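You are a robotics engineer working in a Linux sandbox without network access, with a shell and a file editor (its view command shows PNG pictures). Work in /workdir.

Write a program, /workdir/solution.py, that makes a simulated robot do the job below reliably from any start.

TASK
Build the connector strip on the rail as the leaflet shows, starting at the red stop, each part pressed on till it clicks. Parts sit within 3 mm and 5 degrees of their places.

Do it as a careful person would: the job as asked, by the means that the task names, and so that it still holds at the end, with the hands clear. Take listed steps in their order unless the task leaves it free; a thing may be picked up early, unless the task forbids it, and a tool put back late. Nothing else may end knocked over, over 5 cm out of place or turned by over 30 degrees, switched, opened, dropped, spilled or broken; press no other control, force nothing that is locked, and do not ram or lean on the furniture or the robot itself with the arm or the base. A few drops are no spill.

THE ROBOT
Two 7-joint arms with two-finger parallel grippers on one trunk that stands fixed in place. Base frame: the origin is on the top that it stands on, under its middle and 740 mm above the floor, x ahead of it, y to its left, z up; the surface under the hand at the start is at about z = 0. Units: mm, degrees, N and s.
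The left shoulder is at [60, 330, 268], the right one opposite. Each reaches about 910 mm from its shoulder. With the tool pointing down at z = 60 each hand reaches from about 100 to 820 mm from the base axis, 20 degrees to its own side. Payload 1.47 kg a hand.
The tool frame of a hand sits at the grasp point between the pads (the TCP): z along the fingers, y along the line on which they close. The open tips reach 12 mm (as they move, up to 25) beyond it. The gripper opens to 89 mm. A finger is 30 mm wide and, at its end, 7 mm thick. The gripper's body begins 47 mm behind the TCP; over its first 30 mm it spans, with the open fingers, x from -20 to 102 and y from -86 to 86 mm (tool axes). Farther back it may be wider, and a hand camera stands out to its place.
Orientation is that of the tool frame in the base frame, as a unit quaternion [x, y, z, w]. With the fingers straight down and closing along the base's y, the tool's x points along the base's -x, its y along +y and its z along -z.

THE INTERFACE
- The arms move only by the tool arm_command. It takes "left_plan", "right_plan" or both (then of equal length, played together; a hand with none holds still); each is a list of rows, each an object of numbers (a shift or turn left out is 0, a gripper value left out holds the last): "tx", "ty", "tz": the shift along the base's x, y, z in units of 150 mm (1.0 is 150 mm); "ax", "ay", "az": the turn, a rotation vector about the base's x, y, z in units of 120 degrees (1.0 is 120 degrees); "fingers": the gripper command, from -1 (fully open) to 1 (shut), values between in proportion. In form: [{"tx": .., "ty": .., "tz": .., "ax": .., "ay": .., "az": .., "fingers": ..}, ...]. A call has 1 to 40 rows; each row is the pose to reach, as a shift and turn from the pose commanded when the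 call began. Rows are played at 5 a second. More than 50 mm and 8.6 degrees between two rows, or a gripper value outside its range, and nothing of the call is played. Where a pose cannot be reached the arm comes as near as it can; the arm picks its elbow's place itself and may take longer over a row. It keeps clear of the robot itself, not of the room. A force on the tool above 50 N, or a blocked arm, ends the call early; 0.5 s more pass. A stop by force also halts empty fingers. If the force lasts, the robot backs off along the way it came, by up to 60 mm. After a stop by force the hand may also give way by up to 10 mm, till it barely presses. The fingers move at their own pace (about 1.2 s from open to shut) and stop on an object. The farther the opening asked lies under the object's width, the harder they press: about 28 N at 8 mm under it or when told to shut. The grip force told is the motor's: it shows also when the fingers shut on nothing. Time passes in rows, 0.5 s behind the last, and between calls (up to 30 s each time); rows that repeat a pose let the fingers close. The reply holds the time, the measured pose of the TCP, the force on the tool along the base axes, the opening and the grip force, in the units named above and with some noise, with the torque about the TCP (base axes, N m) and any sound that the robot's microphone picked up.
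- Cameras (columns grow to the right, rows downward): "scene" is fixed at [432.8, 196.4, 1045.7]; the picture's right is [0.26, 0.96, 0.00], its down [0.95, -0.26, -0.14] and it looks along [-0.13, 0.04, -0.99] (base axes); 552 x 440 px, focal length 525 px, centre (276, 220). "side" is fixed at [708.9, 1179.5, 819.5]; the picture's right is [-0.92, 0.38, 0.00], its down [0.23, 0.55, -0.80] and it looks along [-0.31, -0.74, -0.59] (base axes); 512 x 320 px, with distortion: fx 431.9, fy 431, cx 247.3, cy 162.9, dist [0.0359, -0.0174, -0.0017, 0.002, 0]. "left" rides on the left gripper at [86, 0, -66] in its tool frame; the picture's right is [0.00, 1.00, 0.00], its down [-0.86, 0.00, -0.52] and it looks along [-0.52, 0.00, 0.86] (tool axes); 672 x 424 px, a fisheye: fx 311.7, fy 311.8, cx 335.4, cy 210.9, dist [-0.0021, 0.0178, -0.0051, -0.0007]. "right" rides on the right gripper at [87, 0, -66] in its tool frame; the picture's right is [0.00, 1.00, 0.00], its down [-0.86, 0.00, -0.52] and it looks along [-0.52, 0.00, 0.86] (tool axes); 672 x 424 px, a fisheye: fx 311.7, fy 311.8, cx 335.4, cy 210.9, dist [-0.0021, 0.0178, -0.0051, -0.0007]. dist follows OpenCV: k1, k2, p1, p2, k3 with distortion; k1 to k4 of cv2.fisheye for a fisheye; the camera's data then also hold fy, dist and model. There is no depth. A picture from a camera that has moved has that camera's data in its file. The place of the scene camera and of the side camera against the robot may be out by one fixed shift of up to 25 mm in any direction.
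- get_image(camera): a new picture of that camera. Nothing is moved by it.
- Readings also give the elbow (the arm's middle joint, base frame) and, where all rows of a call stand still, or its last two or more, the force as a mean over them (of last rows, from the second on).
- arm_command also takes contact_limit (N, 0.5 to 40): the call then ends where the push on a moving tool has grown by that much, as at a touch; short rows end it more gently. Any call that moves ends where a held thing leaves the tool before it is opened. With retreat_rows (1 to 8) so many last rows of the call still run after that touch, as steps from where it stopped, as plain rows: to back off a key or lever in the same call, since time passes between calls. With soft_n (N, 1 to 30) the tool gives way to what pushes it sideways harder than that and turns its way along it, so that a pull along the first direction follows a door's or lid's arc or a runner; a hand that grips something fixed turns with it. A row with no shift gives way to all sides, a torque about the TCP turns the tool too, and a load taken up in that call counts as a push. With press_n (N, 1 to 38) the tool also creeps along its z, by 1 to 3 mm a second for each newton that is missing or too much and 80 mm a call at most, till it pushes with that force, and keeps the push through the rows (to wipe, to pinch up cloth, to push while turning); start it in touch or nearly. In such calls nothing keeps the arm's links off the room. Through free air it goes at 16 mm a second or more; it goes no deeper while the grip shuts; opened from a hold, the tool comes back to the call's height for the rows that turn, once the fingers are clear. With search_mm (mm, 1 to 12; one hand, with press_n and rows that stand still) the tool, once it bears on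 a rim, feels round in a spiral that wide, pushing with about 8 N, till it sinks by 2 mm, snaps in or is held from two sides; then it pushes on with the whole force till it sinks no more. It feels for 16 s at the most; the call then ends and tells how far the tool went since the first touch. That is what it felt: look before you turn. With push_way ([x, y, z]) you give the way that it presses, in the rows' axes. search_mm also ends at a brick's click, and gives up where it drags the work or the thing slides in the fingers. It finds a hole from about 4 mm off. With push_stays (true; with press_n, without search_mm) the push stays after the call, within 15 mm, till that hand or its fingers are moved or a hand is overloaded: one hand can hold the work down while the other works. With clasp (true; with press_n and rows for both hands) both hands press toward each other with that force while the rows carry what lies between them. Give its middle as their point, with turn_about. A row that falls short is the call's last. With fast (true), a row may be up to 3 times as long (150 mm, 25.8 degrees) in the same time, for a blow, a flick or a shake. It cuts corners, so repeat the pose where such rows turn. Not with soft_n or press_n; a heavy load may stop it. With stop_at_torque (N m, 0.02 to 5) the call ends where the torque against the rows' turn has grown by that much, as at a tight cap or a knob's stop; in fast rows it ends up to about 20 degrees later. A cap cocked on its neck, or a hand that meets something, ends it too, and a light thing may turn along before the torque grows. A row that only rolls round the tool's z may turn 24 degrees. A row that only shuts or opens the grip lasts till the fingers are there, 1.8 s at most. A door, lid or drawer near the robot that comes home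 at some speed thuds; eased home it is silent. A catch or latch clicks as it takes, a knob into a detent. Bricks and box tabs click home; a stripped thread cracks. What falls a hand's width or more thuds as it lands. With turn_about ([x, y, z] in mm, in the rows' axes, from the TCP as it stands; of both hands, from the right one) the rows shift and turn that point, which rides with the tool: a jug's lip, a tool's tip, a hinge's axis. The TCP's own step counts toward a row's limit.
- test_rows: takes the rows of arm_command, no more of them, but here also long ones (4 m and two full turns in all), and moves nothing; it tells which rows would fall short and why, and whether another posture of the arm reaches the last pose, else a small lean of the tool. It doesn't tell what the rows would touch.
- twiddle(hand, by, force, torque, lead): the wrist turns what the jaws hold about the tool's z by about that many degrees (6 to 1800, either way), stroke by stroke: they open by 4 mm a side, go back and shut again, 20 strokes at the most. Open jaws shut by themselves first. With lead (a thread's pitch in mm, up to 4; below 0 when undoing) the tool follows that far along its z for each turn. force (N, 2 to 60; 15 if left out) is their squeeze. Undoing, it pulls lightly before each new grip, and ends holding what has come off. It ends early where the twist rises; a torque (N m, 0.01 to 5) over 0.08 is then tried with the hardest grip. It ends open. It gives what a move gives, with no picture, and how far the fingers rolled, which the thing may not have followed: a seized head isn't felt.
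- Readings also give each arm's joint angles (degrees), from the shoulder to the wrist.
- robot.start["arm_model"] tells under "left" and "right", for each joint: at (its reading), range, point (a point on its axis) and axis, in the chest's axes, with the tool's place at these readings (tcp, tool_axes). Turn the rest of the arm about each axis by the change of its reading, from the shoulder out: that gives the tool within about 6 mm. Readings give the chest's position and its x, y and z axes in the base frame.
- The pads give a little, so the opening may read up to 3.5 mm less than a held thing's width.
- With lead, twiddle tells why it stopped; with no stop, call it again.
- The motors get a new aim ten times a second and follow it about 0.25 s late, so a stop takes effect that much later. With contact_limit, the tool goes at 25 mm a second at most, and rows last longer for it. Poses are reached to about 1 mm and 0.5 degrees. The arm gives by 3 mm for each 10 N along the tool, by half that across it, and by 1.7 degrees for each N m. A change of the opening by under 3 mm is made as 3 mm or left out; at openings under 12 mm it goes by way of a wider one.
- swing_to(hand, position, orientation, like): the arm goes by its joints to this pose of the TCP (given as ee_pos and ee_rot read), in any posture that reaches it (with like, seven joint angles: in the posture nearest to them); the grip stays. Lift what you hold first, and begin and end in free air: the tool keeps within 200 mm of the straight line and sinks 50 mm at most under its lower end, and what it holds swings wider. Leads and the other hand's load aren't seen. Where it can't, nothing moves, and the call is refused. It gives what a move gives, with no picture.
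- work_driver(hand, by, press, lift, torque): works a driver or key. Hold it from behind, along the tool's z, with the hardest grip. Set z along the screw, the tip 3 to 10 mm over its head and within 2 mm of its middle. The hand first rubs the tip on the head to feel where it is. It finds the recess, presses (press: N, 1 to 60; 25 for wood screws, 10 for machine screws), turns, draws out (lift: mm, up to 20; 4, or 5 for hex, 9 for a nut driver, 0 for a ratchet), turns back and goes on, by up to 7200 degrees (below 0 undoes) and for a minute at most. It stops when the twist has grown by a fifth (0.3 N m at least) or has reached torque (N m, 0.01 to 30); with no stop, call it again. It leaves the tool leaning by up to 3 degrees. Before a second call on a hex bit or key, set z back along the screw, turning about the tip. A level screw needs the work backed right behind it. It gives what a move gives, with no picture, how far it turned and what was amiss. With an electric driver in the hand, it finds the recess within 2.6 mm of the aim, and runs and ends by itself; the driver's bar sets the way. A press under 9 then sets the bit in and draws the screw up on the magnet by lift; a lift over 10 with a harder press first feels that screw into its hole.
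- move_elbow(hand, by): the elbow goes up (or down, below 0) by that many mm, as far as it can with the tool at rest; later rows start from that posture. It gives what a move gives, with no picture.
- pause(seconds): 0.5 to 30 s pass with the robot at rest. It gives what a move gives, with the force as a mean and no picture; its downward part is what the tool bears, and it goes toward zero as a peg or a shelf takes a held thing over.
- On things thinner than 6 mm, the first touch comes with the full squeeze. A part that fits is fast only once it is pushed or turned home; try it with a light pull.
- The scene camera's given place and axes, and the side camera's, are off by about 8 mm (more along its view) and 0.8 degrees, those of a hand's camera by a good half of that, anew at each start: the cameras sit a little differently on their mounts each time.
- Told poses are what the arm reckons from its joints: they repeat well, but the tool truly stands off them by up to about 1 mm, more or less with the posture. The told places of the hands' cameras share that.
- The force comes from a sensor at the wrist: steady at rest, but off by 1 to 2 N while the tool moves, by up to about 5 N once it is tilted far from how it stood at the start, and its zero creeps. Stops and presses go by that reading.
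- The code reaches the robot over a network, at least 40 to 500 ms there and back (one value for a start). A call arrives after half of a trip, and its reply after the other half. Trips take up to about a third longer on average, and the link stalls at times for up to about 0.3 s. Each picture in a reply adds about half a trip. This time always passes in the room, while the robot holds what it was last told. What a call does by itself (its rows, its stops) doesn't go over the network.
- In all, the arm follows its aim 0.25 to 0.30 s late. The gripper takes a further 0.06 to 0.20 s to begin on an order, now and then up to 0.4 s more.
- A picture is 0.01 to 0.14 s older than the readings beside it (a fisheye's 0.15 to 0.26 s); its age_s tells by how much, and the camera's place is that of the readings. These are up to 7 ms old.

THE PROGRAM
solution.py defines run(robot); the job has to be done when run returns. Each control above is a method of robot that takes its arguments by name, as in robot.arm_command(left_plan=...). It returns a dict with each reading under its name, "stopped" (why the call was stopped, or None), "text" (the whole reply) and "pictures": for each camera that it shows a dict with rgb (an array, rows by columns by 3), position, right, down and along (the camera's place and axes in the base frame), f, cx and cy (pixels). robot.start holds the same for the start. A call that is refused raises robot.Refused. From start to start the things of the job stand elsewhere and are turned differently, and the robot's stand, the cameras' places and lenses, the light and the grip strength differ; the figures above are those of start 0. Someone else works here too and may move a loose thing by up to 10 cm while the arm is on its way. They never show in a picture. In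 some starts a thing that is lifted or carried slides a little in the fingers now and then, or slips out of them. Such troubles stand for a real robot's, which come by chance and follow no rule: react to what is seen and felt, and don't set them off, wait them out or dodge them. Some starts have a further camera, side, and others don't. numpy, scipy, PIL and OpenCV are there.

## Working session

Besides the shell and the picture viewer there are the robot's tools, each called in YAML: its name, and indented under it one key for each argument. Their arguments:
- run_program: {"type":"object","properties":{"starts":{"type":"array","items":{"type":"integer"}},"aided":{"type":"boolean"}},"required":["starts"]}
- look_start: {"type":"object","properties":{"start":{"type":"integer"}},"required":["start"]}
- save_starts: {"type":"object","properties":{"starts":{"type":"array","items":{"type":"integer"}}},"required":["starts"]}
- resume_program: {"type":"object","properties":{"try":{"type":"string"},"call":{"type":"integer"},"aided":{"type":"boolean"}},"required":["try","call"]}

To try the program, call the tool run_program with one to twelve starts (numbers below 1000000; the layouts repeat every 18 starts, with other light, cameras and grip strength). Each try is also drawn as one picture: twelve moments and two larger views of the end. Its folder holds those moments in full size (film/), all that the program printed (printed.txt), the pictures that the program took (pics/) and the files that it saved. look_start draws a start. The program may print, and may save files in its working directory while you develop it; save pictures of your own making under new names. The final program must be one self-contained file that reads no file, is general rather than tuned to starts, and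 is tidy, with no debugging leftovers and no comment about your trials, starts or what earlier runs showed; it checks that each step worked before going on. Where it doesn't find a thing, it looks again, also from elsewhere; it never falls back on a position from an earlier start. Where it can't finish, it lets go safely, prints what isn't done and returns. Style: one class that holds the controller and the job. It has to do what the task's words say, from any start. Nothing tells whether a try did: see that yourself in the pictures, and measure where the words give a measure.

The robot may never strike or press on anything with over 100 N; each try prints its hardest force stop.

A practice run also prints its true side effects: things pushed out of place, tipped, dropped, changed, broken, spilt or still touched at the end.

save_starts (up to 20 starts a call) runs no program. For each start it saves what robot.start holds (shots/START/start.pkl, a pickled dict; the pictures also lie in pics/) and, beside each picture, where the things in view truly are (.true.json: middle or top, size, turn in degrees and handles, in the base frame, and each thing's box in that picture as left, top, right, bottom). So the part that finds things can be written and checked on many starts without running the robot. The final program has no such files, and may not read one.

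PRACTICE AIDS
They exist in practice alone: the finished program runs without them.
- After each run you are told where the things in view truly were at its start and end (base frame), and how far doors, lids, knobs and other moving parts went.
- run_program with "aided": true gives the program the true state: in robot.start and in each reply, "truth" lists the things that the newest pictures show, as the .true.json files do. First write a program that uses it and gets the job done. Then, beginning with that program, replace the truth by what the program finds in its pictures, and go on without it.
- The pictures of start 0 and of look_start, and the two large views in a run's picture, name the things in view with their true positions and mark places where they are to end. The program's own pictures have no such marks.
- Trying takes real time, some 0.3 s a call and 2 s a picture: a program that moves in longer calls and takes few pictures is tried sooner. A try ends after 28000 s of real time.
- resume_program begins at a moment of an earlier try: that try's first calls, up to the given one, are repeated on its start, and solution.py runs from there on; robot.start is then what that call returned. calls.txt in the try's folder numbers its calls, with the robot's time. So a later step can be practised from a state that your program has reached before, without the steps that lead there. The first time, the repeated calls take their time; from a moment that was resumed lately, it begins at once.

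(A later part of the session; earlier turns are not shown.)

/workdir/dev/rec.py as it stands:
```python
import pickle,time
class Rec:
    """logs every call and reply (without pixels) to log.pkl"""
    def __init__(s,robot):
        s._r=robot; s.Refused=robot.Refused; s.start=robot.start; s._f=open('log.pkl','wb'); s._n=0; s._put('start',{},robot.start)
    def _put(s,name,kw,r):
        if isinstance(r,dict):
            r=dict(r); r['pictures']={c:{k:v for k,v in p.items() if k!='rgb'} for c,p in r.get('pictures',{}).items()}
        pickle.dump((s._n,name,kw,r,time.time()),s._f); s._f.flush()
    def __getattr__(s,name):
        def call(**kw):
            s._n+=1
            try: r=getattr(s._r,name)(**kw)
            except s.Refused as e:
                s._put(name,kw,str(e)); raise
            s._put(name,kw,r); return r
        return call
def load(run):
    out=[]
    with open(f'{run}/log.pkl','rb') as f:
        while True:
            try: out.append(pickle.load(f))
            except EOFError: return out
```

```bash
cd /workdir && ls && wc -l src/*.py main.py && cat dev/mk.py && cat dev/dbg.py && cat solution.py
```

```text
__pycache__
dev
main.py
pics
runs
shots
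solution.py
src
start0
tmp
   311 src/10_head.py
   540 src/20_vision.py
    74 src/25_grips.py
   380 src/30_class.py
   395 src/35_look.py
   120 src/40_grasp.py
   440 src/50_handle.py
  2260 main.py
  4520 total
import glob
def build():
    open('/workdir/main.py','w').write(''.join(open(f).read() for f in sorted(glob.glob('/workdir/src/*.py'))))
if __name__=='__main__': build()
"""development wrapper: logs calls, prints a trace, and draws what was found"""
import sys,time,pickle; sys.path[:0]=['/workdir','/workdir/dev']
import main; from main import *
from rec import Rec
np.set_printoptions(precision=2,suppress=True,linewidth=190)
import builtins
_out=[]
def print(*a,**k):
    if not _out: _out.append(open('trace.txt','w'))
    builtins.print(*a,file=_out[0],flush=True)
def P(T):
    return '%s rv%s'%(np.round(T[:3,3],1),np.round(Rotation.from_matrix(T[:3,:3]).as_rotvec(degrees=True),1))
def extra(r):
    return [l for l in r['text'].split('\n') if not l.startswith(('left_','right_','chest','time_s','stops so far','left joints','right joints'))]
class Dbg(StripBuilder):
    def __init__(s,robot): super().__init__(Rec(robot)); s.t0=time.time(); s.base=0
    def say(s,*a): print('[%d t%.0f r%.0f]'%(s.robot._n+s.base,s.now['time_s'],time.time()-s.t0),*a)
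    def act(s,control,**kw):
        if s.now['time_s']>s.BUDGET: raise KeyboardInterrupt
        try: return super().act(control,**kw)
        finally:
            e=[l[:110] for l in extra(s.now) if 'changed by as much' not in l]
            if e: s.say(control,e)
    def picture(s,camera,picture=None,backdrop=None):
        CALL[0]=s.robot._n+s.base
        if picture is None:
            r=s.robot.get_image(camera=camera); picture=r['pictures'][camera]; TRUTH[:]=r.get('truth') or []
        v=super().picture(camera,picture,backdrop)
        if backdrop is not None: s.say('   subtracted; eye off by',(v.pose[:3,3]-backdrop.pose[:3,3]).round(1))
        return v
    def st(s,h,tag=''):
        Ri=np.linalg.inv(s.rail); p=Ri@s.pose(h)@(s.held.pose if s.held else np.eye(4))
        s.say(tag,'at',p[:3,3].round(1),'F',(Ri[:3,:3]@s.force(h)).round(1),'T',(Ri[:3,:3]@np.array(s.now[h+'_torque'])).round(2))
    def drive(s,h,*a,**k):
        r=super().drive(h,*a,**k); f=sys._getframe(1).f_code.co_name
        if f in s.TRACE: s.st(h,'   '+f)
        return r
    TRACE=('press','enter_rail','enter_slot')
    def carry_out(s,part,options):
        s.dump(options=options)
        if options:
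            o=options[0]; t=o.put.target; tl=lambda G:np.degrees(np.arccos(np.clip(-G[2,2],-1,1)))
            s.say('STEP',s.done,part.kind,'seat' if t.then is None else 'stand' if t.then.then is None else 'lay',o.pick.hand,'%.0f>%.0f'%(tl(o.pick.pose),tl(o.put.pose)),middle_of(part).round(),o.put.place[:3,3].round())
        return super().carry_out(part,options)
    def inspect(s,part,kinds):
        s.dump(part=part,kinds=kinds); s.say('NOTE inspect',part.kind,middle_of(part).round(),'mark %.2f'%part.mark); super().inspect(part,kinds)
    def rescue(s,part):
        s.dump(part=part); s.say('NOTE rescue',part.kind,middle_of(part).round(),'up',part.pose[2,:3].round(2)); return super().rescue(part)
    def press_on_top(s,step):
        r=super().press_on_top(step); s.say('NOTE press_on_top',step,r); return r
    def calibrate(s,h):
        super().calibrate(h)
        pickle.dump([(k,Record(**{**vars(v),'shares':None,'screens':None,'rgb':v.rgb.astype(np.uint8)})) for k,v in s.backdrops],open('backdrops.pkl','wb'))
        c=s.calibrations[h]; s.say(len(c.cameras),'calibrated',h,P(c.mount),'rail',P(c.rail),'errors',np.degrees(c.errors).round(2))
    def forget(s,p):
        f=sys._getframe(1).f_code.co_name
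        if f not in('pick','inspect'): s.say('   forget',f,p.kind,middle_of(p).round())
        super().forget(p)
    def record(s,p):
        old=[q for q in s.loose if q.kind==p.kind and np.linalg.norm(middle_of(q)-middle_of(p))<4]
        if s.surveyed and not old: s.say('   record',p.kind,middle_of(p).round(),'mark %.2f reach %.0f'%(p.mark,p.reach))
        super().record(p)
    def measure_held(s,h,v):
        a=s.held.pose; r=super().measure_held(h,v)
        if r: s.say('   SLID',P(s.held.pose@np.linalg.inv(a)))
        return r
    def report(s,e):
        s.say('SETBACK',e); s.dump(); s.nset=getattr(s,'nset',0)+1
        s.last=getattr(s,'last',[])+[(s.done,str(e))]
        if s.nset>=s.LIMIT or s.last[-3:]==s.last[-1:]*3 and 'slipped' not in str(e): raise KeyboardInterrupt
    LIMIT=30; BUDGET=3200
    def search_rail(s):
        if s.wanted(): s.dump(); s.say('NOTE search_rail',s.wanted())
        super().search_rail()
    def doubts(s):
        r=super().doubts(); s.say('NOTE doubts',r); return r
    def go(s):
        try: s.build()
        except (Exception,KeyboardInterrupt):
            import traceback; print(traceback.format_exc()[-1500:]); s.dump()
        s.say('END',s.done); import resource; builtins.print('END',s.done,'setbacks',getattr(s,'nset',0),'MB',resource.getrusage(0).ru_maxrss//1024)
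    def show(s):
        for p in s.loose: s.say('  ',p.kind,middle_of(p).round(1),'u',p.pose[:3,2].round(2),'mark %.2f reach %.0f'%(p.mark,p.reach))
    def dump(s,name=None,**more):
        name='state_%03d'%(s.robot._n+s.base); pass
        pickle.dump({**{k:v for k,v in s.__dict__.items() if k not in('robot','now','base','t0','backdrops')},**more},open(name+'.pkl','wb'))
_loc=main.locate
def loc(v,g,a,sp,r):
    o=_loc(v,g,a,sp,r)
    if sp[0]>25: print('   locate',sp,P(o[0]),'%.2f'%o[1])
    return o
main.locate=loc
_fit=main.fit
SAVECAL=0; FITLOG=[]; VERB=0; TRUTH=[]
def fit_(views,kind,pose,freedom,axes=np.eye(4),reach=6.0):
    o=_fit(views,kind,pose,freedom,axes,reach)
    if sys._getframe(1).f_code.co_name not in('match_blob','match_windows') and sys._getframe(2).f_code.co_name!='measure_held':
        v=views[0]; im=cv2.resize(np.clip(v.rgb,0,255).astype(np.uint8)[:,:,::-1],None,fx=3,fy=3,interpolation=cv2.INTER_CUBIC)
        for T,c in((pose,(0,255,255)),(o[0],(255,0,255))):
            px=project(v,carry(T,outline(v,kind,T)[0]))
            for p in px: cv2.circle(im,tuple(np.rint(p*3+1).astype(int).tolist()),1,c,-1)
        c=(project(v,carry(o[0],(0,0,SHAPES[kind].height/2)))*3).astype(int); r=300
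        im=cv2.copyMakeBorder(im,r,r,r,r,0); c=np.clip(c,0,np.array(im.shape[1::-1])-2*r)
        n=len(FITLOG); FITLOG.append(0); cv2.imwrite('fit%03d.jpg'%n,im[c[1]:c[1]+2*r,c[0]:c[0]+2*r])
        d=np.linalg.inv(pose)@o[0]; mid=np.array([0,0,SHAPES[kind].height/2])
        err=''
        if TRUTH:
            m=carry(o[0],mid); t=min(TRUTH,key=lambda t:np.linalg.norm(np.array(t['centre'])-m)); err='err %s was %s'%((o[0][:3,:3].T@(m-t['centre'])).round(1),(o[0][:3,:3].T@(carry(pose,mid)-t['centre'])).round(1))
        if (kind[0]=='t' or sys._getframe(1).f_code.co_name[0]!='<') and (o[1]<0.7 or np.linalg.norm(carry(d,mid)-mid)>1.5 or VERB or err): print('   fit%03d'%n,err,sys._getframe(1).f_code.co_name,kind,'d',(carry(d,mid)-mid).round(1),'rv',Rotation.from_matrix(d[:3,:3]).as_rotvec(degrees=True).round(1),'sup %.2f'%o[1])
    return o
main.fit=fit_
_mw=main.match_windows
def mw(W,kinds,g,r):
    o=_mw(W,kinds,g,r); err=''; m=middle_of(o); ims=[]
    if TRUTH: err='err %s'%(m-min(TRUTH,key=lambda t:np.linalg.norm(np.array(t['centre'])-m))['centre']).round(1)
    for w in W:
        v=w.view; im=np.clip(v.rgb,0,255).astype(np.uint8)[:,:,::-1]; im=cv2.resize(im,None,fx=2,fy=2)
        for p in project(v,carry(o.pose,outline(v,o.kind,o.pose)[0])): cv2.circle(im,tuple(np.rint(p*2).astype(int).tolist()),1,(255,0,255),-1)
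        c=np.clip((project(v,m)*2).astype(int),0,np.array(im.shape[1::-1])); im=cv2.copyMakeBorder(im,150,150,150,150,0); ims.append(im[c[1]:c[1]+300,c[0]:c[0]+300])
    n=len(FITLOG); FITLOG.append(0); cv2.imwrite('fit%03d.jpg'%n,np.hstack(ims))
    print('[%d] inspected fit%03d'%(CALL[0],n),o.kind,m.round(1),'up',o.pose[2,:3].round(2),'mark %.2f'%o.mark,err); return o
main.match_windows=mw; CALL=[0]
def restore(b,f,call):
    d=pickle.load(open(f,'rb')); d.pop('t0',0); b.__dict__.update(d); b.base=call

class Chaos(Dbg):
    """practice only: opens the fingers on purpose now and then, to exercise the recovery"""
    CHANCE=0.25; MOST=9
    def drop(s,h,where,weight=1):
        rng=s.__dict__.setdefault('rng',np.random.default_rng(int(abs(s.robot.start['left_ee_pos'][0])*10)))
        if s.held is None or getattr(s,'drops',0)>=s.MOST*(s.done+2)/14 or rng.uniform()>s.CHANCE*weight: return
        s.drops=getattr(s,'drops',0)+1; s.say('NOTE drop',where,s.held.kind,s.tips(h)[:3,3].round())
        w,s.held=s.held.width,None; s.set_fingers(h,w+14); raise Setback('slipped on purpose')
    def deliver(s,st):
        r=super().deliver(st); near=distance(st.place[:3,3],s.jigs())<10
        s.drop(st.hand,'over the place',1.2 if near else 0.1); return r
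    def pick(s,part,st):
        r=super().pick(part,st)
        if r and distance(middle_of(part),s.jigs())<45:
            s.drop(st.hand,'after the lift',2.5 if part.kind=='partition plate' else 1)
        return r

class Rain(Dbg):
    """practice only: lets parts fall over the rail, to exercise the search there"""
    BUDGET=2400
    def deliver(s,st):
        r=super().deliver(st); h=st.hand
        rng=s.__dict__.setdefault('rng',np.random.default_rng(int(abs(s.robot.start['left_ee_pos'][0])*10)))
        seen=s.__dict__.setdefault('seen',[])
        if distance(st.place[:3,3],s.jigs()[:2])<45 and not st.spare and seen.count(s.done)<1 and rng.uniform()<0.8:
            seen.append(s.done); s.drive(h,s.rail[:3,:3]@rng.uniform((-12,-15,0),(30,15,25)))
            s.say('NOTE drop',s.held.kind,s.tips(h)[:3,3].round())
            w,s.held=s.held.width,None; s.set_fingers(h,w+14); raise Setback('slipped on purpose')
        return r
import sys; sys.path[:0]=['/workdir/dev']
from dbg import *
def run(robot): Dbg(robot).go()
```

```bash
cd /workdir && cat src/10_head.py src/25_grips.py
```

```text
"""Builds the connector strip of the leaflet on the mounting rail.

Lengths are in mm and poses are 4 x 4 matrices. The rail's frame has x along the rail, away
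from the red stop, and z up from the bench. A part's frame has x across its width, y through
its thickness and z up from the tips of its feet or pins.
"""
import itertools
from types import SimpleNamespace as Record

import cv2
import numpy as np
from scipy.optimize import least_squares
from scipy.spatial.transform import Rotation

HANDS = ("left", "right")
FULL_OPENING = 88.8
UP = np.array([0.0, 0.0, 1.0])
HOVER = 75  # the hand comes to every grip from so far above it
GAPE = 12  # the fingers open so much wider than the part
SHORT_OF_SLOT = 6  # a part is let go so far above its rest in the holder
STIFFNESS = np.array([6.7, 6.7, 3.0])  # N for each mm that the upright tool gives
HARDEST_PRESS = 47  # N
PATIENCE = 24  # moves and setbacks for one step
TIME_LIMIT = 7000  # s

# Balls round the right arm standing straight up: link, place from the shoulder, radius.
ARM_BALLS = np.array([
    (1, 0, 0, -60, 56), (1, 0, 0, 0, 60), (2, 0, 60, 0, 62), (2, 0, 60, 60, 60),
    (2, 0, 48, 115, 58), (2, 0, 10, 160, 58), (3, 0, 0, 205, 55), (3, 22, 0, 252, 56),
    (3, 52, 5, 293, 58), (4, 52, -58, 293, 58), (4, 20, -58, 338, 56), (4, -18, -42, 385, 56),
    (4, -25, 0, 425, 50), (5, -25, 0, 475, 47), (5, -25, -18, 525, 48), (5, -25, -58, 575, 48),
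    (5, -25, -62, 635, 52), (6, -25, 0, 635, 52), (6, -62, 0, 640, 50), (6, -101, 0, 640, 52),
    (6, -101, 0, 690, 48), (6, -101, 0, 730, 46)], float)
# Balls round the gripper's body and its camera, in the tool frame.
BODY_BALLS = np.array([
    (0, -20, -120, 43), (0, 20, -120, 43), (0, -32, -90, 32), (0, 0, -90, 34), (0, 32, -90, 32),
    (0, -43, -64, 23), (0, -14, -64, 23), (0, 14, -64, 23), (0, 43, -64, 23),
    (-14, -47, -54, 8), (-14, 47, -54, 8), (14, -47, -54, 8), (14, 47, -54, 8),
    (-49, -9, -86, 7.5), (-49, 9, -86, 7.5), (-35, 0, -104, 22),
    (88, 0, -70, 27), (66, 0, -98, 18), (46, 0, -122, 18)], float)
# Edges of a wide open finger that the hand's camera sees: both ends, and the way out of it.
FINGER_EDGES = np.array([((15, 46.4, 10.7), (15, 49, 10.7), (0, 0, 1)),
                         ((-11, 45.1, 12.1), (11, 45.1, 12.1), (0, -1, 0)),
                         ((-15, 44.7, 8), (-15, 44.7, -16), (0, -1, 0)),
                         ((15, 51.9, 8), (15, 51.9, -4), (0, 1, 0))])
JOINT_ROOM = np.radians([[-166, 166], [-106, 108], [-150, 150], [10, 173], [-160, 160],
                         [-86, 166], [-159, 159]])
TUCKS = ((-45, 131), (-30, 112), (-10, 100), (10, 85))  # shoulder's lean and elbow's bend
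JOINT_SWEEP = np.array([40, 40, 25, 30, 18, 18, 8])  # checks for each radian of a joint's turn


def mirrored(x0, x1, thickness, z0, z1):
    """Two boxes (x0, x1, y0, y1, z0, z1), one on each side of a part's middle."""
    half = thickness / 2
    return [(x0, x1, -half, half, z0, z1), (-x1, -x0, -half, half, z0, z1)]


def centred(width, thickness, z0, z1):
    """One box on a part's middle."""
    return [(-width / 2, width / 2, -thickness / 2, thickness / 2, z0, z1)]


def shape(colour, boxes, slot=None):
    """A kind of part; its first box is its body. Some have a slot in the holder: its middle
    along the holder, its length and width, and the part's turn and height in it."""
    boxes = np.array(boxes, float)
    return Record(colour=colour, boxes=boxes, slot=slot, width=2 * boxes[:, 1].max(),
                  thickness=2 * boxes[:, 3].max(), height=boxes[:, 5].max())


TERMINAL = centred(54, 15, 9, 34.3) + centred(34, 15, 34.3, 51) + mirrored(17.9, 27, 15, 0, 9)
CLAMP = centred(50, 12, 9, 28) + centred(34, 12, 28, 44) + mirrored(17.9, 25, 12, 0, 9)
PARTITION = centred(56, 4, 9, 61) + mirrored(17.9, 28, 4, 0, 9)
LONG_BRIDGE = centred(42.8, 8, 12, 27) + centred(5, 3, 0, 12) + mirrored(12.9, 17.9, 3, 0, 12)
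SHORT_BRIDGE = centred(27.4, 8, 12, 27) + mirrored(5.2, 10.2, 3, 0, 12)
TAG = centred(30, 11, 12, 30) + centred(3, 5, 0, 12)
SHAPES = {
    "end clamp": shape("black", CLAMP),
    "phase terminal": shape("pale", TERMINAL),
    "neutral terminal": shape("blue", TERMINAL),
    "earth terminal": shape("green", TERMINAL),
    "partition plate": shape("orange", PARTITION, (-85.8, 5.6, 57.6, -90, 3.5)),
    "red bridge": shape("red", LONG_BRIDGE, (-30.3, 37.4, 4.6, 0, 5.5)),
    "blue bridge": shape("blue", SHORT_BRIDGE, (36.3, 22, 4.6, 0, 5.5)),
    "marker tag": shape("pale", TAG, (88.8, 6.6, 4.6, -90, 5.2)),
    "tag's top": shape("pale", centred(30, 11, 29.8, 30)),  # all that shows of it on the holder
}
PINNED = ["marker tag", "blue bridge", "red bridge"]  # each also fits the slots of those after it

# The leaflet's steps: kind, middle along the rail, height of its lowest tips when it is home.
STEPS = [
    ("end clamp", -63.8, 19), ("phase terminal", -49.9, 19), ("phase terminal", -34.5, 19),
    ("phase terminal", -19.1, 19), ("partition plate", -9.2, 19),
    ("neutral terminal", 0.7, 19), ("neutral terminal", 16.1, 19), ("earth terminal", 31.5, 19),
    ("earth terminal", 46.9, 19), ("end clamp", 60.8, 19), ("red bridge", -34.5, 58.4),
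    ("blue bridge", 8.4, 58.4), ("marker tag", 60.8, 51.4)]

# The fixtures, as boxes in their own frames.
PLATE = (-110, 110, -45.8, 40.2, 0, 6)
RAIL = (-70, 92, -17.5, 17.5, 6, 26)
SCALE = (-82, 82, -45.8, -24, 0, 6.5)  # the white strip on the plate
STOP = (-85, -70, -22, 22, 6, 37)
PLATE_SCREWS = np.array([(x, y, 9.0) for x in (-100.2, 100.2) for y in (-35.3, 29.7)])
HOLDER = (-101, 101, -34.5, 34.5, 0, 17.5)
HOLDER_LUGS = (-114, 114, -9, 9, 0, 5)
SLOT_MOUTH = 16.3  # the height at which the holder's slots show dark
LEAFLET = (-214, 214, -4, 190, -150, 304)  # leaning back about its front edge
LEAFLET_LEAN = 28
# In the rail's frame: the bench top's edges, and the wall, the rack and the next bench.
BENCH = (-600, 590, -310, 490)
SURROUNDINGS = [(-3000, 3000, 470, 3000, 0, 2000), (-3000, -640, 40, 3000, 0, 2000),
                (610, 3000, 335, 3000, 0, 2000), (680, 3000, -300, 3000, 0, 280)]


def shift(x, y=0.0, z=0.0):
    pose = np.eye(4)
    pose[:3, 3] = x if np.ndim(x) else (x, y, z)
    return pose


def turn(axis, degrees):
    """A turn about "x", "y", "z" or a unit vector."""
    axis = np.eye(3)["xyz".index(axis)] if isinstance(axis, str) else np.asarray(axis)
    pose = np.eye(4)
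    pose[:3, :3] = rotations(axis, np.radians(degrees))
    return pose


def rotations(axis, angles):
    cross = np.array([[0, -axis[2], axis[1]], [axis[2], 0, -axis[0]], [-axis[1], axis[0], 0]])
    angles = np.asarray(angles)[..., None, None]
    return np.eye(3) + np.sin(angles) * cross + (1 - np.cos(angles)) * (cross @ cross)


def frame(x, z, origin=(0, 0, 0)):
    pose = shift(np.asarray(origin, float))
    pose[:3, :3] = np.column_stack([x, np.cross(z, x), z])
    return pose


def carry(pose, points):
    """Points of a frame, or of a stack of frames, in the frame that holds it."""
    points = np.asarray(points, float)
    moved = points @ np.swapaxes(pose[..., :3, :3], -1, -2)
    return moved + (pose[..., :3, 3] if pose.ndim == 2 else pose[..., None, :3, 3])


def difference(start, goal):
    """The shift and the rotation vector (degrees) from one pose to another."""
    rotation = Rotation.from_matrix(goal[:3, :3] @ start[:3, :3].T)
    return goal[:3, 3] - start[:3, 3], rotation.as_rotvec(degrees=True)


def corners(boxes):
    boxes = np.reshape(boxes, (-1, 3, 2))
    picks = np.array(list(itertools.product((0, 1), repeat=3)))
    return boxes[:, np.arange(3), picks]


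def solids(boxes, pose=np.eye(4), radius=0.0):
    """Rounded boxes as rows: the map into each box (12), its half sizes (3) and the radius."""
    boxes = np.reshape(boxes, (-1, 3, 2)).astype(float)
    maps = np.tile(np.linalg.inv(pose)[:3], (len(boxes), 1, 1))
    maps[:, :, 3] -= boxes.mean(2)
    return np.column_stack([maps.reshape(-1, 12), np.ptp(boxes, axis=2) / 2,
                            np.broadcast_to(radius, len(boxes))]).astype(np.float32)


NOTHING = solids(np.zeros((0, 6)))


def distance(points, things):
    """From each point to the nearest of the solids; below zero inside of one."""
    flat = points.reshape(-1, 3).astype(np.float32)
    result = np.empty(len(flat), np.float32)
    for at in range(0, len(flat), 4096):
        chunk = flat[at:at + 4096].T
        out = [np.abs(things[:, 4 * i:4 * i + 3] @ chunk + things[:, 4 * i + 3, None])
               - things[:, 12 + i, None] for i in range(3)]
        inside = np.minimum(np.maximum(np.maximum(out[0], out[1]), out[2]), 0)
        outside = np.sqrt(sum(np.maximum(side, 0) ** 2 for side in out))
        result[at:at + 4096] = (outside + inside - things[:, 15, None]).min(0)
    return result.reshape(points.shape[:-1])


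def tip_reach(opening):
    """How far the finger tips stand out beyond the TCP."""
    return np.sqrt(55.0 ** 2 - (opening / 2 - 9) ** 2) - 30


def finger_balls(opening):
    """Balls (x, y, z, radius) that fill both fingers, in the tool frame."""
    balls = [(x, 3.5, z, 3.5) for x in (-11.5, -4, 4, 11.5) for z in (-3.5, -10.5, -17.5)]
    balls += [(x, y, z, 0) for x in (-15, 0, 15) for y, z in ((0, 0), (7, 0), (0, -12), (9, -20))]
    balls += [(x, 8, z, 9) for x in (-7, 7) for z in (-30, -42)]
    balls += [(0, 16, -58, 18), (0, 24, -76, 19)]
    balls = np.array(balls, float) + (0, opening / 2, tip_reach(opening), 0)
    return np.vstack([balls, balls * (1, -1, 1, 1)])


def make_arm(model, chest, side):
    """An arm's joint axes, tool and balls with all joints at zero; side is 1 for the right."""
    points = np.array(model["point"], float) + chest
    axes = np.array(model["axis"], float)
    axes /= np.linalg.norm(axes, axis=1)[:, None]
    tool = shift(np.array(model["tcp"]) + chest)
    tool[:3, :3] = Rotation.from_matrix(np.transpose(model["tool_axes"])).as_matrix()
    for joint, angle in enumerate(model["at"]):
        back = shift(points[joint]) @ turn(axes[joint], -angle) @ shift(-points[joint])
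        points[joint + 1:] = carry(back, points[joint + 1:])
        axes[joint + 1:] = axes[joint + 1:] @ back[:3, :3].T
        tool = back @ tool
    return Record(points=points, axes=axes, tool=tool, shoulder=points[0],
                  balls=points[0] + ARM_BALLS[:, 1:4] * (1, side, 1))


def link_poses(arm, joints):
    """For rows of joint angles (radians): how each of the seven links has moved from zero."""
    joints = np.atleast_2d(joints)
    poses = np.tile(np.eye(4), (len(joints), 7, 1, 1))
    for joint in range(7):
        rotation = rotations(arm.axes[joint], joints[:, joint])
        poses[:, joint, :3, :3] = rotation
        poses[:, joint, :3, 3] = arm.points[joint] - rotation @ arm.points[joint]
        if joint:
            poses[:, joint] = poses[:, joint - 1] @ poses[:, joint]
    return poses


def tool_poses(arm, joints):
    return link_poses(arm, joints)[:, 6] @ arm.tool


def corrections(arm, joints, errors):
    """For rows of joint readings that are short by these errors: what takes a told pose to the true one."""
    return tool_poses(arm, joints + errors) @ np.linalg.inv(tool_poses(arm, joints))


def solve_joints(arm, goals, joints, weights=np.ones(7), rounds=14):
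    """Least joint motion from the given rows to the goals, and whether each got there."""
    joints = np.array(np.atleast_2d(joints))
    goals = np.broadcast_to(goals, (len(joints), 4, 4))
    reached, rows = np.zeros(len(joints), bool), np.arange(len(joints))
    for _ in range(rounds):
        links = link_poses(arm, joints[rows])
        tool, goal = links[:, 6] @ arm.tool, goals[rows]
        twist = np.cross(tool[:, :3, :3], goal[:, :3, :3], axis=-2).sum(-1) / 2
        error = np.hstack([(goal[:, :3, 3] - tool[:, :3, 3]) / 300, twist])
        size = np.linalg.norm(error, axis=1)
        reached[rows] = (size < 1e-3) & ((tool[:, :3, :3] * goal[:, :3, :3]).sum((1, 2)) > 2)
        rows, links, tool, error, size = (a[size > 2e-4] for a in (rows, links, tool, error, size))
        if not len(rows):
            break
        axes = np.einsum("njab,jb->nja", links[..., :3, :3], arm.axes)
        points = np.einsum("njab,jb->nja", links[..., :3, :3], arm.points) + links[..., :3, 3]
        levers = np.cross(axes, tool[:, None, :3, 3] - points) / 300
        columns = np.concatenate([levers, axes], 2) * weights[:, None]
        normal = np.swapaxes(columns, 1, 2) @ columns + 2e-4 * np.eye(6)
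        error *= np.minimum(1, 0.35 / size)[:, None]
        joints[rows] += weights * (columns @ np.linalg.solve(normal, error[..., None]))[..., 0]
    return joints, reached


def postures(arm, goals, swivels):
    """Joint rows that reach the goals, by swivel (third joint) and wrist side; and their goals."""
    index, swivel, wrist = (a.ravel() for a in np.meshgrid(
        np.arange(len(goals)), np.radians(swivels), (1, -1), indexing="ij"))
    goals, side = goals[index], arm.axes[0, 2]
    out = goals[:, :3, 3] - 246 * goals[:, :3, 2] - arm.shoulder
    level = np.maximum(np.hypot(out[:, 0], out[:, 1]) - 50 * np.abs(goals[:, 2, 2]), 60)
    span = np.clip(np.hypot(level, out[:, 2]), 130, 635)
    upper, fore = 297.7, 351.2
    joints = np.zeros((len(goals), 7))
    joints[:, 1] = (np.arctan2(level, out[:, 2]) - 0.177
                    - np.arccos((upper ** 2 + span ** 2 - fore ** 2) / (2 * upper * span)))
    joints[:, 2] = swivel
    joints[:, 3] = 0.4 + np.arccos((span ** 2 - upper ** 2 - fore ** 2) / (2 * upper * fore))
    centre = carry(link_poses(arm, joints)[:, 3], arm.points[5:6])[:, 0] - arm.shoulder
    joints[:, 0] = side * (np.arctan2(out[:, 1], out[:, 0]) - np.arctan2(centre[:, 1], centre[:, 0]))
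    rest = np.swapaxes(link_poses(arm, joints)[:, 3, :3, :3], 1, 2) @ goals[:, :3, :3] @ arm.tool[:3, :3].T
    joints[:, 4] = side * np.arctan2(wrist * rest[:, 1, 2], wrist * rest[:, 0, 2])
    joints[:, 5] = arm.axes[5, 1] * wrist * np.arccos(np.clip(rest[:, 2, 2], -1, 1))
    joints[:, 6] = side * np.arctan2(wrist * rest[:, 2, 1], -wrist * rest[:, 2, 0])
    keep = (np.linalg.norm(out, axis=1) < 740) & (joints[:, 5] > JOINT_ROOM[5, 0] - 0.4)
    joints, reached = solve_joints(arm, goals[keep], joints[keep], np.array([1, 1, 0, 1, 1, 1, 1.0]))
    joints = (joints + np.pi) % (2 * np.pi) - np.pi
    reached &= within_limits(joints)
    return joints[reached], index[keep][reached]


def within_limits(joints):
    """Whether the joints have room; a wrist bent backward on a folded, leaning arm meets the shoulder."""
    cramped = (joints[:, 1] > 0.2) & (joints[:, 3] > 2.4) & (joints[:, 5] < 0)
    return ((joints > JOINT_ROOM[:, 0]) & (joints < JOINT_ROOM[:, 1])).all(1) & ~cramped


def is_among(rows, others):
    """For each row of numbers: whether one of the last of some others is like it."""
    return (np.abs(np.reshape(others[-12:], (-1, 1, rows.shape[1])) - rows).max(2) < 0.12).any(0)


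def as_rows(poses):
    """Poses as rows of numbers in which 100 mm count like a radian."""
    return np.reshape(poses[..., :3, :] / (1, 1, 1, 100), (-1, 12))


def faces_forward(arm, joints):
    """Whether the wrist is well ahead of the shoulder, the way that the first joint faces."""
    links = link_poses(arm, joints * (0, 1, 1, 1, 1, 1, 1))
    ahead, aside, _ = (carry(links[:, 4], arm.points[5:6])[:, 0] - arm.shoulder).T
    return (ahead > 100) & (np.abs(aside) < 1.5 * ahead) & (joints[:, 1] > -0.8)


def seating_grips(kind):
    """The upright grips with which a part is pressed home, with the camera on either side.
    The fingers keep off the neighbour, which is toward the part's -y, or a bridge's -x."""
    form = SHAPES[kind]
    beside = (0, 16.6 - form.thickness / 2)
    if "bridge" in kind:
        across, width, spot = (1, 0, 0), form.thickness, (max(0, 17.5 - form.width / 2), 0, 15.5)
    elif kind == "partition plate":
        across, width, spot = (0, 1, 0), form.width, (0, 0, 42)
    elif kind == "marker tag":
        across, width, spot = (0, 1, 0), form.width, (*beside, 15.5)
    else:
        across, width, spot = (0, 1, 0), 2 * form.boxes[1, 1], (*beside, form.boxes[1, 4] + 1.3)
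    return [Record(tool=frame(side * np.array(across), -UP, spot) @ shift(0, 0, -tip_reach(width)),
                   width=width, cost=0.0) for side in (1, -1)]


def handling_grips(kind):
    """Grips on a part's edges that keep the fingers just off the bench when it lies on its -y
    face. Those that lean toward its head also let it be stood up."""
    form = SHAPES[kind]
    body, half = form.boxes[0], form.thickness / 2
    pinned = kind in PINNED
    low = 0 if pinned else body[4]
    choices = [(turn("x", -lean) @ frame((0, side, 0), -UP), 0, form.width, lean)
               for lean in (20, 25, 30, 45, 60, 75, 90, 105, 120, 135) for side in (1, -1)]
    choices += [(turn("z", tilt) @ frame((side, 0, 0), (0, -1, 0)), 2, form.height - low, 90 - abs(tilt))
                for tilt in (0, 15, -15, 30, -30, 45, -45) for side in (1, -1)]
    grips = []
    for (tool, axis, width, lean), lift in itertools.product(choices, (0, 3)):
        pad = carry(tool, patch(0, 22, -15, 15, 0, 1)[:, [1, 2, 0]] + (0, 0, tip_reach(width) - 22))
        place = np.array([0, min(1.6, 0.6 * half) + lift - half - pad[:, 1].min(), 0])
        touching = pad[pad[:, 1] + place[1] < half]
        if not len(touching):
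            continue
        place[0] = -touching[:, 0].mean()
        place[2] = (body[4:].mean() - touching[:, 2].mean() if axis == 0 else (form.height + low) / 2)
        if axis == 0 and lean <= 60:
            place[2] = max(place[2], (8 if pinned else 14 if form.slot else 2.5) - pad[:, 2].min())
        area = (touching[:, 2] + place[2] < body[5]).sum() if axis == 0 else len(touching)
        if area > min(25, form.thickness * 2):
            stands = axis == 0 and lean < 90 and not lift and tool[1, 0] > 0
            grips.append(Record(tool=shift(place) @ tool, width=width, stands=stands,
                                cost=0.3 * lift + (axis == 2) * 1.0 + 20 / area))
    return grips


def rescue_grips(kind, pose):
    """Grips across any two faces of a part, however it lies, that come down on it steeply."""
    boxes, down, grips = SHAPES[kind].boxes.reshape(-1, 3, 2), -pose[2, :3], []
    for axis in np.flatnonzero(np.abs(down) < 0.7):
        across = np.eye(3)[axis]
        plane = np.delete(np.eye(3), axis, 0)
        faces = [patch(*np.delete(box, axis, 0).ravel(), 0, 1.5)[:, :2] @ plane for box in boxes]
        ends = np.repeat(boxes[:, axis], [len(face) for face in faces], 0)
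        plumb = down * (1 - across) / np.linalg.norm(down * (1 - across))
        for lean, side in itertools.product((0, 20, -20, 40, -40, 55, -55), (1, -1)):
            way = carry(turn(across, lean), plumb)
            tool = frame(np.cross(side * across, way), way)
            x, _, z = (np.vstack(faces) @ tool[:3, :3]).T
            for aside, depth in itertools.product(x.mean() + np.array([0, 9, -9, 18, -18]), (3, 6, 10, 15, 21)):
                beside = np.abs(x - aside) < 15
                if not beside.any():
                    continue
                tips = z[beside].min() + depth
                touched = ends[beside & (z < tips)]
                low, high = touched.min(), touched.max()
                area = min((touched[:, 0] == low).sum(), (touched[:, 1] == high).sum())
                if area >= 8:
                    grip = shift(across * (low + high) / 2) @ tool @ shift(aside, 0, tips - tip_reach(high - low))
                    grips.append(Record(tool=grip, width=high - low, cost=40 / area + abs(lean) / 30 + (axis == 1)))
    return grips
```

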